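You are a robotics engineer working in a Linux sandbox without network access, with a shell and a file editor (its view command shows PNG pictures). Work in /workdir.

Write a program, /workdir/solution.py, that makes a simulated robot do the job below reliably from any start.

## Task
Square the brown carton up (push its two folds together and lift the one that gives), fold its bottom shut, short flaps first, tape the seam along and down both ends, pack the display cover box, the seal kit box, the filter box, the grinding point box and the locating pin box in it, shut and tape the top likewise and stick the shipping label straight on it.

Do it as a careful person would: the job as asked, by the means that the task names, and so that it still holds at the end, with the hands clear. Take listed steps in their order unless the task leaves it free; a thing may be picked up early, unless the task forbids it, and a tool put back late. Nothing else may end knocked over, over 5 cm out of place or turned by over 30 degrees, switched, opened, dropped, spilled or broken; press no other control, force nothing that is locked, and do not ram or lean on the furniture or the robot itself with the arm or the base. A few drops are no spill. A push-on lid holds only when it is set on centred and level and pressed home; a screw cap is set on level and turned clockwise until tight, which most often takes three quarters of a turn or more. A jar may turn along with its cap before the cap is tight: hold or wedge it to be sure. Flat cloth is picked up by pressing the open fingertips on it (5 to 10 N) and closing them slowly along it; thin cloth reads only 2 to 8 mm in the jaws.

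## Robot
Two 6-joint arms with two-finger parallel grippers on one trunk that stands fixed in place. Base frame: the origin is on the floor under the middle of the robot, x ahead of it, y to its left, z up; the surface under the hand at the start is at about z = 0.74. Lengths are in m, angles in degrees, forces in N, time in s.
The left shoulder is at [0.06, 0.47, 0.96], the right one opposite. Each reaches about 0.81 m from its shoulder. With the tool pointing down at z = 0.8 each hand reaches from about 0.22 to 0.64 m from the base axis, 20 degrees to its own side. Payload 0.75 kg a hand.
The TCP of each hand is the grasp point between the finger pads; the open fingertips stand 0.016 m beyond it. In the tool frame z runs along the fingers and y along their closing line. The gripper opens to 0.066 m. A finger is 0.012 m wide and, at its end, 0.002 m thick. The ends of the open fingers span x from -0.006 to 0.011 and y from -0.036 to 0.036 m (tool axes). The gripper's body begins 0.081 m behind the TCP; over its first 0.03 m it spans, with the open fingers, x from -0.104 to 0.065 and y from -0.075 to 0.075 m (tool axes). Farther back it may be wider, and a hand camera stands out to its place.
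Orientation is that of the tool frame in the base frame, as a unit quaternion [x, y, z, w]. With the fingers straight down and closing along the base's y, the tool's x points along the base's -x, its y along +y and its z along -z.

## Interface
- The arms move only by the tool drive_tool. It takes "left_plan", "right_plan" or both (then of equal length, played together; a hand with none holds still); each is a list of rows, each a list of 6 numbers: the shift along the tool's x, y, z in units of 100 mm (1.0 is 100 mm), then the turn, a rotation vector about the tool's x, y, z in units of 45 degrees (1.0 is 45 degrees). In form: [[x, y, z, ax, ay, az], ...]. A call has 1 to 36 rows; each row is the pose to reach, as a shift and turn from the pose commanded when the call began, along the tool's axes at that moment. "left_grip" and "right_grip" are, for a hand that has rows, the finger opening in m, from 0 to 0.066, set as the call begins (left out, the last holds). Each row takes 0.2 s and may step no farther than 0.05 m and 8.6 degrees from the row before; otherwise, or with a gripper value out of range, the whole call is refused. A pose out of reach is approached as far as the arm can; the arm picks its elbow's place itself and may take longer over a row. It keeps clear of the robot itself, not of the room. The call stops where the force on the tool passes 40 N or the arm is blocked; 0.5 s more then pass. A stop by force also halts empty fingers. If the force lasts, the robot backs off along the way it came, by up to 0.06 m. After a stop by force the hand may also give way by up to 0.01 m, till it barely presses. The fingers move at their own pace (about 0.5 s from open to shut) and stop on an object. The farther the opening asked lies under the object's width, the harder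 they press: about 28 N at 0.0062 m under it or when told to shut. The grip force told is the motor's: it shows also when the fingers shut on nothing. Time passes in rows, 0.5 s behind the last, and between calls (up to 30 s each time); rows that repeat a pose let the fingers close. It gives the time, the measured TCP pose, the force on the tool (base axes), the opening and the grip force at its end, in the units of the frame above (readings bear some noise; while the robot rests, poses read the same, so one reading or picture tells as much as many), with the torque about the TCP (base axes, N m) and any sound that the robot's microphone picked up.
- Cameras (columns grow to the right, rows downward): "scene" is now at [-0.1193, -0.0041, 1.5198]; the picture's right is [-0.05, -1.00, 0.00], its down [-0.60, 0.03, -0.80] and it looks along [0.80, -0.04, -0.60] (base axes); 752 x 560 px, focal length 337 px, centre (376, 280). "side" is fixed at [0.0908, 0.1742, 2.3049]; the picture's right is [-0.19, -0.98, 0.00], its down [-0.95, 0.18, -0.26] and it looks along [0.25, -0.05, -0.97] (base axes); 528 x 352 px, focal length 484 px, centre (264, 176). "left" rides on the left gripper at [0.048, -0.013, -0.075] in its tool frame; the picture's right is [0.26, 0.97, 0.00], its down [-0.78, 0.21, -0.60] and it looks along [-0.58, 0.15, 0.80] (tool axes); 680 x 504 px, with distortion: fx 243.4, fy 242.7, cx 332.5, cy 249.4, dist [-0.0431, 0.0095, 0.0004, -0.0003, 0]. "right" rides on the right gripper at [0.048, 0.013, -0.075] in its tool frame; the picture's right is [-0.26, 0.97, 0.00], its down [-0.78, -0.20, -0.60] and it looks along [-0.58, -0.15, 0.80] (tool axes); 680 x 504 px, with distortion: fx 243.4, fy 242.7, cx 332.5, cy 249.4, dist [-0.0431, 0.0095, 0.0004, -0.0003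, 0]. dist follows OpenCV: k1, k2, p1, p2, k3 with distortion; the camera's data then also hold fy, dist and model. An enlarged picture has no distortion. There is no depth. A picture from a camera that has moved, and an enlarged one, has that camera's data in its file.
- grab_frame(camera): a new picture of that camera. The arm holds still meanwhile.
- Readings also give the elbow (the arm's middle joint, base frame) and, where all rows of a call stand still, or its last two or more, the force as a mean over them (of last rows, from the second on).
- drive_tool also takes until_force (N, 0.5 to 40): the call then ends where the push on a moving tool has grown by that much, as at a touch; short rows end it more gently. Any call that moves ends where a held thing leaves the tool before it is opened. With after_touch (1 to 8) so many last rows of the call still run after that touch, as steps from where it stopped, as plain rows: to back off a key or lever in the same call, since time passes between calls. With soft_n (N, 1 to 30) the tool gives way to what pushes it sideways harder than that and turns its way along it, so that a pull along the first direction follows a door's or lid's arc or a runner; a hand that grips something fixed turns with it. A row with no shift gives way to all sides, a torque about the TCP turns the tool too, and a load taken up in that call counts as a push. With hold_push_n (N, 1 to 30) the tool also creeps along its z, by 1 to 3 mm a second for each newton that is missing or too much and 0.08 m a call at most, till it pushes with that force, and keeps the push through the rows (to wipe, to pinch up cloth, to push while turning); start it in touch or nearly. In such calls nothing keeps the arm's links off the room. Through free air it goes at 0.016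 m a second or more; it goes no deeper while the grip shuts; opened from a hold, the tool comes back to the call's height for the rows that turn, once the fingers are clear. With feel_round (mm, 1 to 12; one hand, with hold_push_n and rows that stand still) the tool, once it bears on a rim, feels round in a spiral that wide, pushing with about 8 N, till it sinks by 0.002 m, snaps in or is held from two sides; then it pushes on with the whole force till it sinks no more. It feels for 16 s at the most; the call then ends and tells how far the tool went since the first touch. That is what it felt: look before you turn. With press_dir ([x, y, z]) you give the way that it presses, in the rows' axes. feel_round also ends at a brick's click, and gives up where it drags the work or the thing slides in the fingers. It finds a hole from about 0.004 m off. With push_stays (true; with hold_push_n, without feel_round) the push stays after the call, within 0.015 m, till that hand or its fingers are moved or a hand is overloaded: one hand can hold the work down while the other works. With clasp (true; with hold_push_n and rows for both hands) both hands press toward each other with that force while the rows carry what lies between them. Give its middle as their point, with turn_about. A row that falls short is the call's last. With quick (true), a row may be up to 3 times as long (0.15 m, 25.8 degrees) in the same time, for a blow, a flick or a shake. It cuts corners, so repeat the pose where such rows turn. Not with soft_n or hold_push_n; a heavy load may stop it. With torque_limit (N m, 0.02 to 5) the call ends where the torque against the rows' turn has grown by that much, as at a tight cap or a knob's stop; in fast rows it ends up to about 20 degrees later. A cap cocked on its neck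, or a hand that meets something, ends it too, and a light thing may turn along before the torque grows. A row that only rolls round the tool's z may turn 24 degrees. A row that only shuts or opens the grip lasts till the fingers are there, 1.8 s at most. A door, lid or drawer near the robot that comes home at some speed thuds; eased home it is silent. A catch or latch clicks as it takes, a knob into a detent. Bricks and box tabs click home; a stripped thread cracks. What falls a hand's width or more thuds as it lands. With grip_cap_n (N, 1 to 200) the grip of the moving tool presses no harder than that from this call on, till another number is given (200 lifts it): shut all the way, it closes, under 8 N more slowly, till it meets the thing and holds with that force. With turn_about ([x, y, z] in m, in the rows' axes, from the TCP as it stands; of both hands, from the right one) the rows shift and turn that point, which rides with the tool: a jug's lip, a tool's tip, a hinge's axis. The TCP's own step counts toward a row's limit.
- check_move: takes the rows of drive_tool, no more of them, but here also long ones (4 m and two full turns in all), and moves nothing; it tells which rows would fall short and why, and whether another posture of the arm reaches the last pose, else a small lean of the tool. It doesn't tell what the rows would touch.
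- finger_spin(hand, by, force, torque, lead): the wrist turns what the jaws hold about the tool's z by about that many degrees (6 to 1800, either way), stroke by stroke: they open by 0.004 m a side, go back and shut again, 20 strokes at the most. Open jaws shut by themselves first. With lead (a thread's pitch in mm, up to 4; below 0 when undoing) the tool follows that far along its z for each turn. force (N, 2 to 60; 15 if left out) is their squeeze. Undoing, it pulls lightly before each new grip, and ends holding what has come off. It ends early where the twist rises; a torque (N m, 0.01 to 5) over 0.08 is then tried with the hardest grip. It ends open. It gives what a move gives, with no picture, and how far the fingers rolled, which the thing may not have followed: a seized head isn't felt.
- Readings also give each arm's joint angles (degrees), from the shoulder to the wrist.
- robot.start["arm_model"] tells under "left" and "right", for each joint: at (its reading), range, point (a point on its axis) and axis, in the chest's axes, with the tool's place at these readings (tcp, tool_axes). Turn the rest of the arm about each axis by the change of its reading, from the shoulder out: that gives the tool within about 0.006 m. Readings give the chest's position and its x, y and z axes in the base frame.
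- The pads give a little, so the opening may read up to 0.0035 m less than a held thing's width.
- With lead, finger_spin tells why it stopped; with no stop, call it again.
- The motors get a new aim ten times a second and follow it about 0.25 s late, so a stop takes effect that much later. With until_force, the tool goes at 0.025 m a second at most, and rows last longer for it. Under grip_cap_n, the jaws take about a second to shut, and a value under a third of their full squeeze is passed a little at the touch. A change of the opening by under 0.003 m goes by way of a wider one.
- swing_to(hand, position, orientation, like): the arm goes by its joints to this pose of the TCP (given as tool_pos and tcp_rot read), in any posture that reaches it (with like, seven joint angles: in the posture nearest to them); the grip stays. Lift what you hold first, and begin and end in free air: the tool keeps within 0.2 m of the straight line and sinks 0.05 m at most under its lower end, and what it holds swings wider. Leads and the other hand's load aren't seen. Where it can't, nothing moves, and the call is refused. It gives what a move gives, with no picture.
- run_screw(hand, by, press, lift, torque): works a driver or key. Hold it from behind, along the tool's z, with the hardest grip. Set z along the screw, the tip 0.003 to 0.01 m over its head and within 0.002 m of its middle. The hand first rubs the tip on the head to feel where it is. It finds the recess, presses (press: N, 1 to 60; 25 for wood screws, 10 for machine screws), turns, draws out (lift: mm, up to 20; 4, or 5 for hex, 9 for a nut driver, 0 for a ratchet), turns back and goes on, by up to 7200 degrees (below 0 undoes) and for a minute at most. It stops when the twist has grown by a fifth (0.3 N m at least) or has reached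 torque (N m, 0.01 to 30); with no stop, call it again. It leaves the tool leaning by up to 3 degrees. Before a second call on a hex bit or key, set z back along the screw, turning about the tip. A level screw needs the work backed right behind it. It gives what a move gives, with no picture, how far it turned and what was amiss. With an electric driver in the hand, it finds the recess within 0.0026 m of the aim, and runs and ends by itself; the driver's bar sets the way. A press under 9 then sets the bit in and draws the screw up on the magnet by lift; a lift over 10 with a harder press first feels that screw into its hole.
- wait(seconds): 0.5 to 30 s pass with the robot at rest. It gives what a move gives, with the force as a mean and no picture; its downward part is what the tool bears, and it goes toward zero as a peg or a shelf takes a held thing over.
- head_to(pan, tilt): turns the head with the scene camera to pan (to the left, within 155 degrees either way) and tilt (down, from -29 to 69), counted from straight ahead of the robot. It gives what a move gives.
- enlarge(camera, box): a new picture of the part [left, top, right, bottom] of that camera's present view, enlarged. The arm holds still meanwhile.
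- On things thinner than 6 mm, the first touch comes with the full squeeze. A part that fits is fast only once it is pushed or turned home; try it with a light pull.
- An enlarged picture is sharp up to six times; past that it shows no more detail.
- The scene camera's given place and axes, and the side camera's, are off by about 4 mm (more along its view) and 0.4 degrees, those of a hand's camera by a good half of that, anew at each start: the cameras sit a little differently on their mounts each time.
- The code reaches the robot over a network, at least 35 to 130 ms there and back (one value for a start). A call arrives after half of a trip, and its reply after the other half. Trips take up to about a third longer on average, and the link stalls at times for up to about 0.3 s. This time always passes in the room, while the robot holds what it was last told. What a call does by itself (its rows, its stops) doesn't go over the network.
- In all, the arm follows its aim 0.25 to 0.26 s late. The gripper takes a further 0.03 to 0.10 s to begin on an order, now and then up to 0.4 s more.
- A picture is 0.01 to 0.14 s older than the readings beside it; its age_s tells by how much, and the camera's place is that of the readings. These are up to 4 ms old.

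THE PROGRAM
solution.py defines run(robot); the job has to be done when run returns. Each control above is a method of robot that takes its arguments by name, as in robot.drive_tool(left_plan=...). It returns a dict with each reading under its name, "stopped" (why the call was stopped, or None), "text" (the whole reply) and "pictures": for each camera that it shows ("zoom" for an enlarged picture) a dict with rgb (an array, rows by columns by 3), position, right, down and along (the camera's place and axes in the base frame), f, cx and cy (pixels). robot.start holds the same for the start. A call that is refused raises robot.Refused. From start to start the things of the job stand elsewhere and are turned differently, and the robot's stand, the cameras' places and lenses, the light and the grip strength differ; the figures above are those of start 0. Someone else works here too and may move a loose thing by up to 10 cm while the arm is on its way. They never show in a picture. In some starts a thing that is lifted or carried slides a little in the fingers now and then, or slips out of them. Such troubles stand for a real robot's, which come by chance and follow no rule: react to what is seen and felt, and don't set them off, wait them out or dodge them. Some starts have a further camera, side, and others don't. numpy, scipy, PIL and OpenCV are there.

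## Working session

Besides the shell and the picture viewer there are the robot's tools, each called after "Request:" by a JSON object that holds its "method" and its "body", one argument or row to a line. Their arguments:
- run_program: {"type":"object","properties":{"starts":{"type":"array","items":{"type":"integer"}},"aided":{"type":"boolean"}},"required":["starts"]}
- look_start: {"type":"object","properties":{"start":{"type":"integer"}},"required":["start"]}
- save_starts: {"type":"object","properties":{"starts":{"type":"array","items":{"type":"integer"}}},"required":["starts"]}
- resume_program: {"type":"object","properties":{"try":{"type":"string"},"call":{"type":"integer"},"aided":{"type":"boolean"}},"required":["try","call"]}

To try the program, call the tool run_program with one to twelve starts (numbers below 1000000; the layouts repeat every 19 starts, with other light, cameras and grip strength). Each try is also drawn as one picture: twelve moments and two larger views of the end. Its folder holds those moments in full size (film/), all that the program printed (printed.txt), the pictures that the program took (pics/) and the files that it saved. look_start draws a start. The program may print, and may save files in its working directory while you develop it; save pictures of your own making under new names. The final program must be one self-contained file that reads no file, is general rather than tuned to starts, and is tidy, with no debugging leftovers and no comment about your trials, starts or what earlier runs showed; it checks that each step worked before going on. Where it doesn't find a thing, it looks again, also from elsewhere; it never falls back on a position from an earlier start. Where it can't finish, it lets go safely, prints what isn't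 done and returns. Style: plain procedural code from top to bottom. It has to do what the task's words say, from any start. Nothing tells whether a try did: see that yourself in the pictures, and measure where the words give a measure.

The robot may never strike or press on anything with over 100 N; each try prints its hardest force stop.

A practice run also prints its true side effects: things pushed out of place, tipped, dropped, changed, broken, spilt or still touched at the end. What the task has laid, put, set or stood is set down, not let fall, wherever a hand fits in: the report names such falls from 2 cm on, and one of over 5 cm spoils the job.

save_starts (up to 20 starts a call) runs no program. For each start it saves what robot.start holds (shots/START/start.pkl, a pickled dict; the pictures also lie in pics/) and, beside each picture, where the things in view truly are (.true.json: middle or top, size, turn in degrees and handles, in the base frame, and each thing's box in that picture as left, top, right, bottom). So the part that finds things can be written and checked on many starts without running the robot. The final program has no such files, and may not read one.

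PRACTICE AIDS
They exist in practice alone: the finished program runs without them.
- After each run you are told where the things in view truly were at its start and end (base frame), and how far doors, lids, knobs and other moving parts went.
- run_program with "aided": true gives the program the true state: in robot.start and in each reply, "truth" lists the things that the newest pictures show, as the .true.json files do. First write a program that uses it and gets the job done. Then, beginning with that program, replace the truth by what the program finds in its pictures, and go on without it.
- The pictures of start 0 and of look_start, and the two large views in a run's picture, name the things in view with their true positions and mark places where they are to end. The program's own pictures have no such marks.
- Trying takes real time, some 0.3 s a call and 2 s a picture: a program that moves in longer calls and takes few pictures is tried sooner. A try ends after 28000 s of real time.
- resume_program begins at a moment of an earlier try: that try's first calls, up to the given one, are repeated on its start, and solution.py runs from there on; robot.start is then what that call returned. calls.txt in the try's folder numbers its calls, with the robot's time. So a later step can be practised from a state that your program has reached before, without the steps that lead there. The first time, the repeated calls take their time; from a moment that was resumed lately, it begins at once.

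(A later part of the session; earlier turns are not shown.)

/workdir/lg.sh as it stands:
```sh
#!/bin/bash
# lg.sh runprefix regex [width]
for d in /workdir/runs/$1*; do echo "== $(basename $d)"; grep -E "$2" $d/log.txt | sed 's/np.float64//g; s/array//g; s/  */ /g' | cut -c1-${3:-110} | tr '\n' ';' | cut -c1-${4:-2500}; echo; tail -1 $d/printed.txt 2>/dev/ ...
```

Request:
{"method": "run_program", "body": {
  "starts": [1,5,8,11],
  "aided": true
}}

```text
start 1: the program ran to its end; ended at 186 s after 130 calls; force stops 0; side effects: pk carton back bottom is still touched; pk carton front bottom is still touched; picture: runs/059_start1/film.png
truly, at the start (base frame, m): display cover box middle [0.549, 0.441, 0.752], turned 48.0 degrees; brown carton inside top [0.444, 0.165, 0.818], turned -87.0 degrees; seal kit box middle [0.703, 0.211, 0.752], turned 19.0 degrees; filter box middle [0.455, 0.586, 0.758], turned 146.0 degrees; grinding point box middle [0.44, 0.333, 0.751], turned 132.0 degrees; locating pin box middle [0.478, -0.398, 0.754], turned -130.0 degrees; shipping label middle [0.673, 0.417, 0.815], turned -80.0 degrees; brown carton back bottom flap middle [0.408, 0.013, 0.751], turned to 0.0 degrees (shut 90.0, open 0.0); brown carton front bottom flap middle [0.4, 0.163, 0.742], turned to 0.0 degrees (shut 90.0, open 0.0); brown carton back wall middle [0.497, 0.018, 0.751], turned to 178.0 degrees (shut 90.0, open 0.0); brown carton left bottom flap middle [0.402, 0.198, 0.748], turned to 0.0 degrees (shut 90.0, open 0.0); brown carton left wall middle [0.487, 0.202, 0.748], turned to 2.0 degrees (shut 90.0, open 0.0); brown carton back top flap middle [0.585, 0.022, 0.751], turned to 0.0 degrees (shut 90.0, open 0.0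); brown carton front top flap middle [0.577, 0.172, 0.742], turned to 0.0 degrees (shut 90.0, open 0.0); brown carton left top flap middle [0.572, 0.207, 0.748], turned to 0.0 degrees (shut 90.0, open 0.0); label feeder middle [0.699, 0.421, 0.777], turned -80.0 degrees
truly, at the end (base frame, m): brown carton middle [0.38, -0.103, 0.866], turned -20.0 degrees; display cover box middle [0.549, 0.441, 0.752], turned 48.0 degrees; brown carton inside top [0.406, -0.031, 0.911], turned -20.0 degrees; seal kit box middle [0.703, 0.211, 0.752], turned 19.0 degrees; filter box middle [0.455, 0.586, 0.758], turned 146.0 degrees; grinding point box middle [0.44, 0.333, 0.751], turned 132.0 degrees; locating pin box middle [0.478, -0.398, 0.754], turned -130.0 degrees; shipping label middle [0.673, 0.417, 0.815], turned -80.0 degrees; brown carton left bottom flap middle [0.335, -0.003, 0.913], turned to 90.1 degrees (shut 90.0, open 0.0); brown carton back bottom flap middle [0.414, 0.008, 0.917], turned to 90.3 degrees (shut 90.0, open 0.0); brown carton left wall middle [0.299, 0.009, 0.866], turned to 92.4 degrees (shut 90.0, open 0.0); brown carton front bottom flap middle [0.393, -0.067, 0.917], turned to 90.3 degrees (shut 90.0, open 0.0); brown carton back wall middle [0.427, 0.043, 0.867], turned to 87.6 degrees (shut 90.0, open 0.0); brown carton right bottom flap middle [0.472, -0.057, 0.913], turned to 90.0 degrees (shut 90.0, open 0.0); brown carton left top flap middle [0.299, 0.009, 0.781], turned to -0.0 degrees (shut 90.0, open 0.0); brown carton back top flap middle [0.427, 0.044, 0.778], turned to -0.7 degrees (shut 90.0, open 0.0)
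truly, parts that move: brown carton back bottom flap turns from 90 (shut) to 0 (open) degrees: 0 at the start, 0 to 90.3 on the way, 90.3 at the end; brown carton front bottom flap turns from 90 (shut) to 0 (open) degrees: 0 at the start, 0 to 90.3 on the way, 90.3 at the end; brown carton back wall turns from 90 (shut) to 0 (open) degrees: 178 at the start, 45 to 178 on the way, 87.6 at the end; brown carton left bottom flap turns from 90 (shut) to 0 (open) degrees: 0 at the start, 0 to 148.7 on the way, 90.1 at the end; brown carton left wall turns from 90 (shut) to 0 (open) degrees: 2 at the start, 2 to 135 on the way, 92.4 at the end; brown carton back top flap turns from 90 (shut) to 0 (open) degrees: 0 at the start, -0.7 to 0.4 on the way, -0.7 at the end; brown carton front top flap turns from 90 (shut) to 0 (open) degrees: 0 at the start, 0 to 4 on the way, 3.5 at the end; brown carton left top flap turns from 90 (shut) to 0 (open) degrees: 0 at the start, 0 to 0 on the way, -0 at the end

start 5: the program ran to its end; ended at 190 s after 134 calls; force stops 0; side effects: pk carton back bottom is still touched; pk carton front bottom is still touched; picture: runs/059_start5/film.png
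truly, at the start (base frame, m): brown carton middle [0.395, 0.077, 0.742], turned -82.0 degrees; display cover box middle [0.472, 0.318, 0.752], turned -164.0 degrees; brown carton inside top [0.351, 0.07, 0.818], turned -82.0 degrees; seal kit box middle [0.377, 0.444, 0.752], turned 110.0 degrees; filter box middle [0.346, 0.322, 0.758], turned 103.0 degrees; grinding point box middle [0.402, 0.533, 0.751], turned 24.0 degrees; locating pin box middle [0.341, -0.448, 0.754], turned -9.0 degrees; shipping label middle [0.682, 0.29, 0.815], turned -117.0 degrees; brown carton back bottom flap middle [0.328, -0.084, 0.751], turned to 0.0 degrees (shut 90.0, open 0.0); brown carton back wall middle [0.416, -0.072, 0.751], turned to 178.0 degrees (shut 90.0, open 0.0); brown carton front bottom flap middle [0.307, 0.064, 0.742], turned to 0.0 degrees (shut 90.0, open 0.0); brown carton left bottom flap middle [0.306, 0.099, 0.748], turned to 0.0 degrees (shut 90.0, open 0.0); brown carton left wall middle [0.39, 0.111, 0.748], turned to 2.0 degrees (shut 90.0, open 0.0); brown carton back top flap middle [0.504, -0.059, 0.751], turned to 0.0 degrees (shut 90.0, open 0.0); brown carton front top flap middle [0.483, 0.09, 0.742], turned to 0.0 degrees (shut 90.0, open 0.0); brown carton left top flap middle [0.474, 0.124, 0.748], turned to 0.0 degrees (shut 90.0, open 0.0)
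truly, at the end (base frame, m): brown carton middle [0.347, -0.103, 0.866], turned -23.0 degrees; display cover box middle [0.472, 0.318, 0.752], turned -164.0 degrees; brown carton inside top [0.378, -0.033, 0.911], turned -23.0 degrees; seal kit box middle [0.377, 0.444, 0.752], turned 110.0 degrees; filter box middle [0.346, 0.322, 0.758], turned 103.0 degrees; grinding point box middle [0.402, 0.533, 0.751], turned 24.0 degrees; locating pin box middle [0.341, -0.448, 0.754], turned -9.0 degrees; shipping label middle [0.682, 0.29, 0.815], turned -117.0 degrees; brown carton left bottom flap middle [0.308, -0.001, 0.913], turned to 90.3 degrees (shut 90.0, open 0.0); brown carton back bottom flap middle [0.387, 0.005, 0.917], turned to 90.3 degrees (shut 90.0, open 0.0); brown carton left wall middle [0.272, 0.013, 0.866], turned to 92.4 degrees (shut 90.0, open 0.0); brown carton front bottom flap middle [0.362, -0.068, 0.917], turned to 90.3 degrees (shut 90.0, open 0.0); brown carton back wall middle [0.402, 0.041, 0.866], turned to 87.6 degrees (shut 90.0, open 0.0); brown carton right bottom flap middle [0.442, -0.062, 0.913], turned to 90.0 degrees (shut 90.0, open 0.0); brown carton left top flap middle [0.272, 0.013, 0.781], turned to -0.0 degrees (shut 90.0, open 0.0); brown carton back top flap middle [0.403, 0.042, 0.778], turned to -2.4 degrees (shut 90.0, open 0.0)
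truly, parts that move: brown carton back bottom flap turns from 90 (shut) to 0 (open) degrees: 0 at the start, 0 to 90.3 on the way, 90.3 at the end; brown carton back wall turns from 90 (shut) to 0 (open) degrees: 178 at the start, 45 to 178 on the way, 87.6 at the end; brown carton front bottom flap turns from 90 (shut) to 0 (open) degrees: 0 at the start, 0 to 90.3 on the way, 90.3 at the end; brown carton left bottom flap turns from 90 (shut) to 0 (open) degrees: 0 at the start, 0 to 148.9 on the way, 90.3 at the end; brown carton left wall turns from 90 (shut) to 0 (open) degrees: 2 at the start, 2 to 135 on the way, 92.4 at the end; brown carton back top flap turns from 90 (shut) to 0 (open) degrees: 0 at the start, -2.4 to 0.8 on the way, -2.4 at the end; brown carton front top flap turns from 90 (shut) to 0 (open) degrees: 0 at the start, 0 to 2.8 on the way, 2.8 at the end; brown carton left top flap turns from 90 (shut) to 0 (open) degrees: 0 at the start, 0 to 0 on the way, -0 at the end

start 8: the program ran to its end; ended at 187 s after 134 calls; force stops 1, the hardest at 40 N; side effects: pk carton back bottom is still touched; pk carton front bottom is still touched; picture: runs/059_start8/film.png
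truly, at the start (base frame, m): brown carton middle [0.326, 0.074, 0.742], turned -93.0 degrees; display cover box middle [0.287, 0.354, 0.752], turned 143.0 degrees; brown carton inside top [0.281, 0.077, 0.818], turned -93.0 degrees; seal kit box middle [0.412, 0.31, 0.752], turned 110.0 degrees; filter box middle [0.281, 0.502, 0.758], turned 167.0 degrees; grinding point box middle [0.397, 0.41, 0.751], turned 158.0 degrees; locating pin box middle [0.263, -0.501, 0.754], turned 116.0 degrees; shipping label middle [0.521, 0.345, 0.815], turned -65.0 degrees; brown carton back wall middle [0.317, -0.075, 0.751], turned to 178.0 degrees (shut 90.0, open 0.0); brown carton back bottom flap middle [0.228, -0.07, 0.751], turned to 0.0 degrees (shut 90.0, open 0.0); brown carton front bottom flap middle [0.237, 0.08, 0.742], turned to 0.0 degrees (shut 90.0, open 0.0); brown carton left wall middle [0.328, 0.109, 0.748], turned to 2.0 degrees (shut 90.0, open 0.0); brown carton left bottom flap middle [0.243, 0.115, 0.748], turned to 0.0 degrees (shut 90.0, open 0.0); brown carton back top flap middle [0.405, -0.081, 0.751], turned to 0.0 degrees (shut 90.0, open 0.0); brown carton front top flap middle [0.414, 0.069, 0.742], turned to 0.0 degrees (shut 90.0, open 0.0); brown carton left top flap middle [0.413, 0.104, 0.748], turned to 0.0 degrees (shut 90.0, open 0.0)
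truly, at the end (base frame, m): brown carton middle [0.353, -0.096, 0.866], turned -26.0 degrees; display cover box middle [0.287, 0.354, 0.752], turned 143.0 degrees; brown carton inside top [0.387, -0.027, 0.911], turned -26.0 degrees; seal kit box middle [0.412, 0.31, 0.752], turned 110.0 degrees; filter box middle [0.281, 0.502, 0.758], turned 167.0 degrees; grinding point box middle [0.397, 0.41, 0.751], turned 158.0 degrees; locating pin box middle [0.263, -0.501, 0.754], turned 116.0 degrees; shipping label middle [0.521, 0.345, 0.815], turned -65.0 degrees; brown carton left bottom flap middle [0.319, 0.009, 0.913], turned to 90.2 degrees (shut 90.0, open 0.0); brown carton back bottom flap middle [0.399, 0.011, 0.918], turned to 88.4 degrees (shut 90.0, open 0.0); brown carton left wall middle [0.284, 0.024, 0.866], turned to 92.4 degrees (shut 90.0, open 0.0); brown carton front bottom flap middle [0.37, -0.061, 0.917], turned to 90.3 degrees (shut 90.0, open 0.0); brown carton back wall middle [0.416, 0.045, 0.867], turned to 87.6 degrees (shut 90.0, open 0.0); brown carton right bottom flap middle [0.45, -0.059, 0.913], turned to 90.0 degrees (shut 90.0, open 0.0); brown carton left top flap middle [0.284, 0.024, 0.781], turned to -0.0 degrees (shut 90.0, open 0.0); brown carton back top flap middle [0.416, 0.046, 0.778], turned to -0.9 degrees (shut 90.0, open 0.0)
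truly, parts that move: brown carton back wall turns from 90 (shut) to 0 (open) degrees: 178 at the start, 45 to 178 on the way, 87.6 at the end; brown carton back bottom flap turns from 90 (shut) to 0 (open) degrees: 0 at the start, 0 to 90.3 on the way, 88.4 at the end; brown carton front bottom flap turns from 90 (shut) to 0 (open) degrees: 0 at the start, -0.5 to 90.3 on the way, 90.3 at the end; brown carton left wall turns from 90 (shut) to 0 (open) degrees: 2 at the start, 2 to 135 on the way, 92.4 at the end; brown carton left bottom flap turns from 90 (shut) to 0 (open) degrees: 0 at the start, 0 to 148.7 on the way, 90.2 at the end; brown carton back top flap turns from 90 (shut) to 0 (open) degrees: 0 at the start, -0.9 to 0.9 on the way, -0.9 at the end; brown carton front top flap turns from 90 (shut) to 0 (open) degrees: 0 at the start, 0 to 2.9 on the way, 2.9 at the end; brown carton left top flap turns from 90 (shut) to 0 (open) degrees: 0 at the start, 0 to 0 on the way, -0 at the end

start 11: the program crashed; ended at 180 s after 130 calls; force stops 0; side effects: none; picture: runs/059_start11/film.png
truly, at the start (base frame, m): brown carton middle [0.39, 0.129, 0.742], turned -109.0 degrees; display cover box middle [0.257, 0.438, 0.752], turned -25.0 degrees; brown carton inside top [0.348, 0.144, 0.818], turned -109.0 degrees; seal kit box middle [0.412, 0.317, 0.752], turned -158.0 degrees; filter box middle [0.385, 0.464, 0.758], turned 51.0 degrees; grinding point box middle [0.244, 0.567, 0.751], turned 132.0 degrees; locating pin box middle [0.292, -0.447, 0.754], turned -122.0 degrees; shipping label middle [0.5, 0.37, 0.815], turned -90.0 degrees; brown carton back bottom flap middle [0.257, 0.017, 0.751], turned to 0.0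 degrees (shut 90.0, open 0.0); brown carton back wall middle [0.341, -0.012, 0.751], turned to 178.0 degrees (shut 90.0, open 0.0); brown carton back top flap middle [0.424, -0.042, 0.751], turned to 0.0 degrees (shut 90.0, open 0.0); brown carton front bottom flap middle [0.306, 0.159, 0.742], turned to 0.0 degrees (shut 90.0, open 0.0); brown carton left bottom flap middle [0.322, 0.191, 0.748], turned to 0.0 degrees (shut 90.0, open 0.0); label feeder middle [0.526, 0.37, 0.777], turned -90.0 degrees; brown carton left wall middle [0.402, 0.162, 0.748], turned to 2.0 degrees (shut 90.0, open 0.0); brown carton front top flap middle [0.474, 0.1, 0.742], turned to 0.0 degrees (shut 90.0, open 0.0)
truly, at the end (base frame, m): brown carton middle [0.353, -0.095, 0.866], turned -24.0 degrees; display cover box middle [0.257, 0.438, 0.752], turned -25.0 degrees; brown carton inside top [0.383, -0.025, 0.911], turned -24.0 degrees; seal kit box middle [0.415, 0.319, 0.752], turned -155.0 degrees; filter box middle [0.385, 0.464, 0.758], turned 51.0 degrees; grinding point box middle [0.244, 0.567, 0.751], turned 132.0 degrees; locating pin box middle [0.292, -0.447, 0.754], turned -122.0 degrees; shipping label middle [0.5, 0.37, 0.815], turned -90.0 degrees; brown carton front bottom flap middle [0.353, -0.096, 0.955], turned to -0.2 degrees (shut 90.0, open 0.0); brown carton right bottom flap middle [0.455, -0.055, 0.913], turned to 90.1 degrees (shut 90.0, open 0.0); brown carton left bottom flap middle [0.318, 0.002, 0.913], turned to 90.4 degrees (shut 90.0, open 0.0); brown carton back bottom flap middle [0.42, 0.043, 0.955], turned to 0.0 degrees (shut 90.0, open 0.0); brown carton right wall middle [0.489, -0.071, 0.866], turned to 87.4 degrees (shut 90.0, open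 0.0); brown carton left wall middle [0.284, 0.019, 0.866], turned to 87.4 degrees (shut 90.0, open 0.0); brown carton back wall middle [0.42, 0.043, 0.866], turned to 92.6 degrees (shut 90.0, open 0.0); brown carton front top flap middle [0.353, -0.095, 0.778], turned to 0.9 degrees (shut 90.0, open 0.0)
truly, parts that move: brown carton back bottom flap turns from 90 (shut) to 0 (open) degrees: 0 at the start, 0 to 0 on the way, 0 at the end; brown carton back wall turns from 90 (shut) to 0 (open) degrees: 178 at the start, 45 to 178 on the way, 92.6 at the end; brown carton back top flap turns from 90 (shut) to 0 (open) degrees: 0 at the start, 0 to 0 on the way, 0 at the end; brown carton front bottom flap turns from 90 (shut) to 0 (open) degrees: 0 at the start, -0.2 to 0.2 on the way, -0.2 at the end; brown carton left bottom flap turns from 90 (shut) to 0 (open) degrees: 0 at the start, 0 to 148.9 on the way, 90.4 at the end; brown carton left wall turns from 90 (shut) to 0 (open) degrees: 2 at the start, 2 to 94.2 on the way, 87.4 at the end; brown carton front top flap turns from 90 (shut) to 0 (open) degrees: 0 at the start, 0 to 1.9 on the way, 0.9 at the end; brown carton left top flap turns from 90 (shut) to 0 (open) degrees: 0 at the start, 0 to 0 on the way, -0 at the end
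Traceback (most recent call last):
  File "solution.py", line 1486, in run
    turn_by_flap(work_place(-0.03),level(-25)); find_carton((85,85,0,0)); cart(); mark('yawed')
                                                ~~~~~~~~~~~^^^^^^^^^^^^^
  File "solution.py", line 748, in find_carton
    found = search("carton", find)
  File "solution.py", line 525, in search
    raise Trouble(f"the {name} is not to be seen")
<run_path>.Trouble: the carton is not to be seen
```

```bash
cd /workdir; ./lg.sh 059 "^(MARK|STOP|match|[0-9]+ -?[0-9]+$| ?C=)" 130 | sed 's/ [Fblr]tf=-\?0\.[0-9]//g; s/ bw=[0-9.]*//g; s/ rw=[0-9.]*//g'
```

```text
== 059_start1
match [-0.0034 0.0009 0. 0. 0. 1.6661] 0.478;MARK surveyed 63 t 61.4;match [ 0.4892 0.1697 -86.6252] 0.233;12 0;14 1;17 5;26 11;36 18; C=([0.405, -0.021, 0.742], -92.0, 0) Ftf=1.3 bbf=0.0 rbf=-0.0; C=([0.405, -0.023, 0.742], -92.0, 0) bbf=0.0 lw=94.5 rbf=-0.0;match [ 0.405 -0.0202 -91.6305 92.0585] 0.282; C=([0.405, -0.023, 0.742], -92.0, 0) lbf=-0.0 lw=92.2 rbf=-0.0;MARK squared 89 t 107.6; C=([0.407, -0.014, 0.743], -92.0, 0) bbf=0.0 lbf=-0.0 lw=83.5 rbf=-0.0; C=([0.334, -0.002, 0.92], -89.0, 91) bbf=0.0 lbf=-0.0 lw=87.8 rbf=-0.0;match [ 0.4081 -0.0001 -89.0049 -1.6539 0.4486 0.9075 -0.5075 -0.6455] 0.337; C=([0.335, -0.002, 0.866], -89.0, 90) Fbf=-0.0 bbf=0.0 lbf=-0.0 lw=88.3 rbf=-0.0;MARK stood 100 t 127.0; C=([0.331, -0.003, 0.866], -89.0, 90) Fbf=-0.0 lbf=148.5 lw=88.5 rbf=147.9;match [ 0.4077 -0.0003 -88.9825 -1.3902 85.482 87.8664 0.3959 -1.8779] 0.28; C=([0.333, -0.003, 0.866], -89.0, 90) Fbf=-0.0 bbf=0.0 lbf=90.3 lw=88.5 rbf=90.0;MARK short 113 t 158.2;match [ 0.4118 -0.0311 -26.5367 -3.0348 85.2023 85.8171 -0.0652 -1.1272] 0.246; C=([0.376, -0.101, 0.866], -27.0, 90) Fbf=0.0 Ftf=1.5 bbf=0.0 lbf=90.2 lw=87.4 rbf=89.9;MARK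 yawed 121 t 170.9; C=([0.382, -0.102, 0.866], -28.0, 90) Fbf=88.1 bbf=90.3 lbf=90.2 lw=89.4 rbf=90.0; C=([0.38, -0.103, 0.866], -20.0, 90) Fbf=90.3 bbf=90.3 lbf=90.1 lw=92.4 rbf=90.0;MARK held 130 t 186.0;

== 059_start11
match [-0.0022 0.0013 0. 0. 0. 3.643 ] 0.482;MARK surveyed 62 t 61.4;match [ 0.3893 0.1247 -109.6776] 0.203;12 0;14 0;17 3;26 7;36 16; C=([0.384, -0.011, 0.742], -90.0, 0) Fbf=0.2 bbf=0.0 rbf=-0.0; C=([0.384, -0.015, 0.742], -89.0, 0) Fbf=0.1 bbf=0.0 lbf=-0.0 lw=94.0 rbf=-0.0;match [ 0.3802 -0.0202 -89.7761 92.4774] 0.268; C=([0.384, -0.015, 0.742], -89.0, 0) bbf=0.0 lbf=-0.0 lw=92.1 rbf=-0.0;MARK squared 87 t 107.6; C=([0.384, -0.015, 0.742], -89.0, 0) lbf=-0.0 lw=90.0 rbf=-0.0; C=([0.311, 0.001, 0.919], -89.0, 90) bbf=0.0 lbf=-0.0 lw=89.9 rbf=-0.0;match [ 0.3818 -0.0009 -89.3944 -1.7721 0.6946 1.1783 -0.1094 -0.7044] 0.297; C=([0.309, 0.003, 0.866], -89.0, 90) Fbf=0.1 bbf=0.0 lbf=-0.0 lw=89.2 rbf=-0.0;MARK stood 99 t 128.1; C=([0.305, 0.002, 0.866], -89.0, 90) bbf=0.0 lbf=148.6 lw=89.4 rbf=148.2;match [ 0.3803 -0.0006 -89.527 -1.3701 88.3453 88.7824 0.013 -1.584 ] 0.253; C=([0.307, 0.002, 0.866], -89.0, 90) Fbf=0.1 bbf=0.0 lbf=90.4 lw=89.4 rbf=90.1;MARK short 111 t 158.7;match [ 0.3842 -0.0314 -24.7365 -1.7944 86.8472 87.5469 2.5516 -2.0499] 0.202;match [ 0.3857 -0.0308 -25.0114 -2.0997 88.3933 88.8077 1.5981 -3.3783] 0.193;match [ 0.3829 -0.0328 -24.7018 -1.9551 86.8748 88.2949 2.1787 -1.4933] 0.203;match [ 0.3841 -0.0323 -25.0639 -2.5917 88.3617 89.5665 22.6817 -2.6691] 0.196;match [ 0.3856 -0.0306 -24.7613 -2.009 86.8932 87.4214 2.6057 -2.2959] 0.205;match [ 0.3861 -0.0302 -24.863 -2.4308 87.3041 87.952 0.7956 -3.0639] 0.193;

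<run_path>.Trouble: the carton is not to be seen
== 059_start5
match [-0.0032 0.001 0. 0. 0. 2.3776] 0.475;MARK surveyed 63 t 61.5;match [ 0.4017 0.0777 -81.9066] 0.251;12 0;14 3;17 5;26 10;36 17; C=([0.373, -0.02, 0.742], -92.0, 0) Fbf=0.0 bbf=0.0 rbf=-0.0; C=([0.374, -0.021, 0.742], -92.0, 0) bbf=0.0 lbf=-0.0 lw=93.5 rbf=-0.0;match [ 0.3772 -0.0188 -91.9056 91.6716] 0.294; C=([0.374, -0.021, 0.742], -92.0, 0) lbf=-0.0 lw=92.2 rbf=-0.0;MARK squared 89 t 107.4; C=([0.375, -0.021, 0.742], -92.0, 0) bbf=0.0 lbf=-0.0 lw=90.6 rbf=-0.0; C=([0.302, -0.003, 0.917], -90.0, 91) bbf=0.0 lbf=-0.0 lw=90.5 rbf=-0.0;match [ 0.38 0.001 -90.352 0.0686 0.2305 1.0962 -0.6781 -0.7792] 0.31; C=([0.301, -0.002, 0.866], -90.0, 90) Fbf=0.0 bbf=0.0 lbf=-0.0 lw=90.6 rbf=-0.0;MARK stood 101 t 127.8; C=([0.297, -0.001, 0.866], -90.0, 90) bbf=0.0 lbf=148.6 lw=90.3 rbf=147.7;match [ 0.3794 0.0012 -90.5092 -0.4715 87.9365 85.8626 0.4938 -2.3177] 0.261; C=([0.299, -0.001, 0.866], -90.0, 90) Fbf=0.0 bbf=0.0 lbf=90.4 lw=90.2 rbf=90.0;MARK short 114 t 159.2;match [ 0.3854 -0.033 -27.3497 -2.2197 87.0324 87.8878 0.1149 -1.4752] 0.242; C=([0.342, -0.101, 0.866], -27.0, 90) Fbf=0.1 bbf=0.0 lbf=90.3 lw=87.4 rbf=89.9;MARK yawed 124 t 174.1; C=([0.35, -0.099, 0.866], -28.0, 90) Fbf=88.2 Ftf=2.0 bbf=90.3 lbf=90.3 lw=88.7 rbf=90.0; C=([0.347, -0.103, 0.866], -23.0, 90) Fbf=90.3 bbf=90.3 btf=-2.4 lbf=90.3 lw=92.4 rbf=90.0;MARK held 134 t 189.7;

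== 059_start8
match [-0.0027 0.0016 0. 0. 0. 4.045 ] 0.475;MARK surveyed 62 t 60.1;match [ 0.3229 0.075 -92.6366] 0.157;STOP 72 drive_tool stopped in row 5 (left hand): the force on the tool passed its limit at 40 N (the readings are from after the s;12 -1;14 1;17 4;26 8;36 15; C=([0.386, -0.019, 0.742], -90.0, 0) Fbf=0.0 bbf=0.0 rbf=-0.0; C=([0.386, -0.023, 0.742], -90.0, 0) bbf=0.0 lw=95.7 rbf=-0.0;match [ 0.3811 -0.0208 -89.0582 91.8257] 0.297; C=([0.386, -0.023, 0.742], -90.0, 0) lbf=-0.0 lw=92.2 rbf=-0.0;MARK squared 88 t 105.3; C=([0.386, -0.014, 0.743], -89.0, 0) bbf=0.0 lbf=-0.0 lw=85.3 rbf=-0.0; C=([0.306, -0.001, 0.918], -89.0, 89) bbf=0.0 lbf=-0.0 lw=88.1 rbf=-0.0;match [ 0.3753 -0.0002 -89.9789 -0.7644 0.092 0.7151 2.1166 0.4932] 0.3; C=([0.307, -0.001, 0.866], -90.0, 90) Fbf=0.0 bbf=0.0 lbf=-0.0 lw=89.5 rbf=-0.0;MARK stood 100 t 125.6; C=([0.304, -0.001, 0.866], -89.0, 90) bbf=0.0 lbf=148.4 lw=88.2 rbf=148.0;match [ 0.3771 -0.0002 -88.9149 -1.9524 88.3515 89.0535 0.7156 -1.9225] 0.251; C=([0.305, -0.001, 0.866], -89.0, 90) Fbf=0.0 bbf=0.0 lbf=90.3 lw=88.2 rbf=90.0;MARK short 113 t 156.8;match [ 0.3794 -0.0309 -23.8252 -2.3398 86.7047 87.3772 2.5704 -1.7169] 0.219;match [ 0.3803 -0.0307 -23.6395 -2.3756 87.9462 88.4424 23.1637 -2.4438] 0.213; C=([0.348, -0.101, 0.866], -24.0, 90) Fbf=-0.4 bbf=0.0 lbf=90.2 lw=87.4 rbf=90.0;MARK yawed 124 t 171.0; C=([0.356, -0.093, 0.866], -27.0, 90) Fbf=88.7 Ftf=1.8 bbf=90.3 lbf=90.2 lw=89.0 rbf=90.0; C=([0.353, -0.096, 0.866], -26.0, 90) Fbf=90.3 bbf=88.4 lbf=90.2 lw=92.4 rbf=90.0;MARK held 134 t 186.9;
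```

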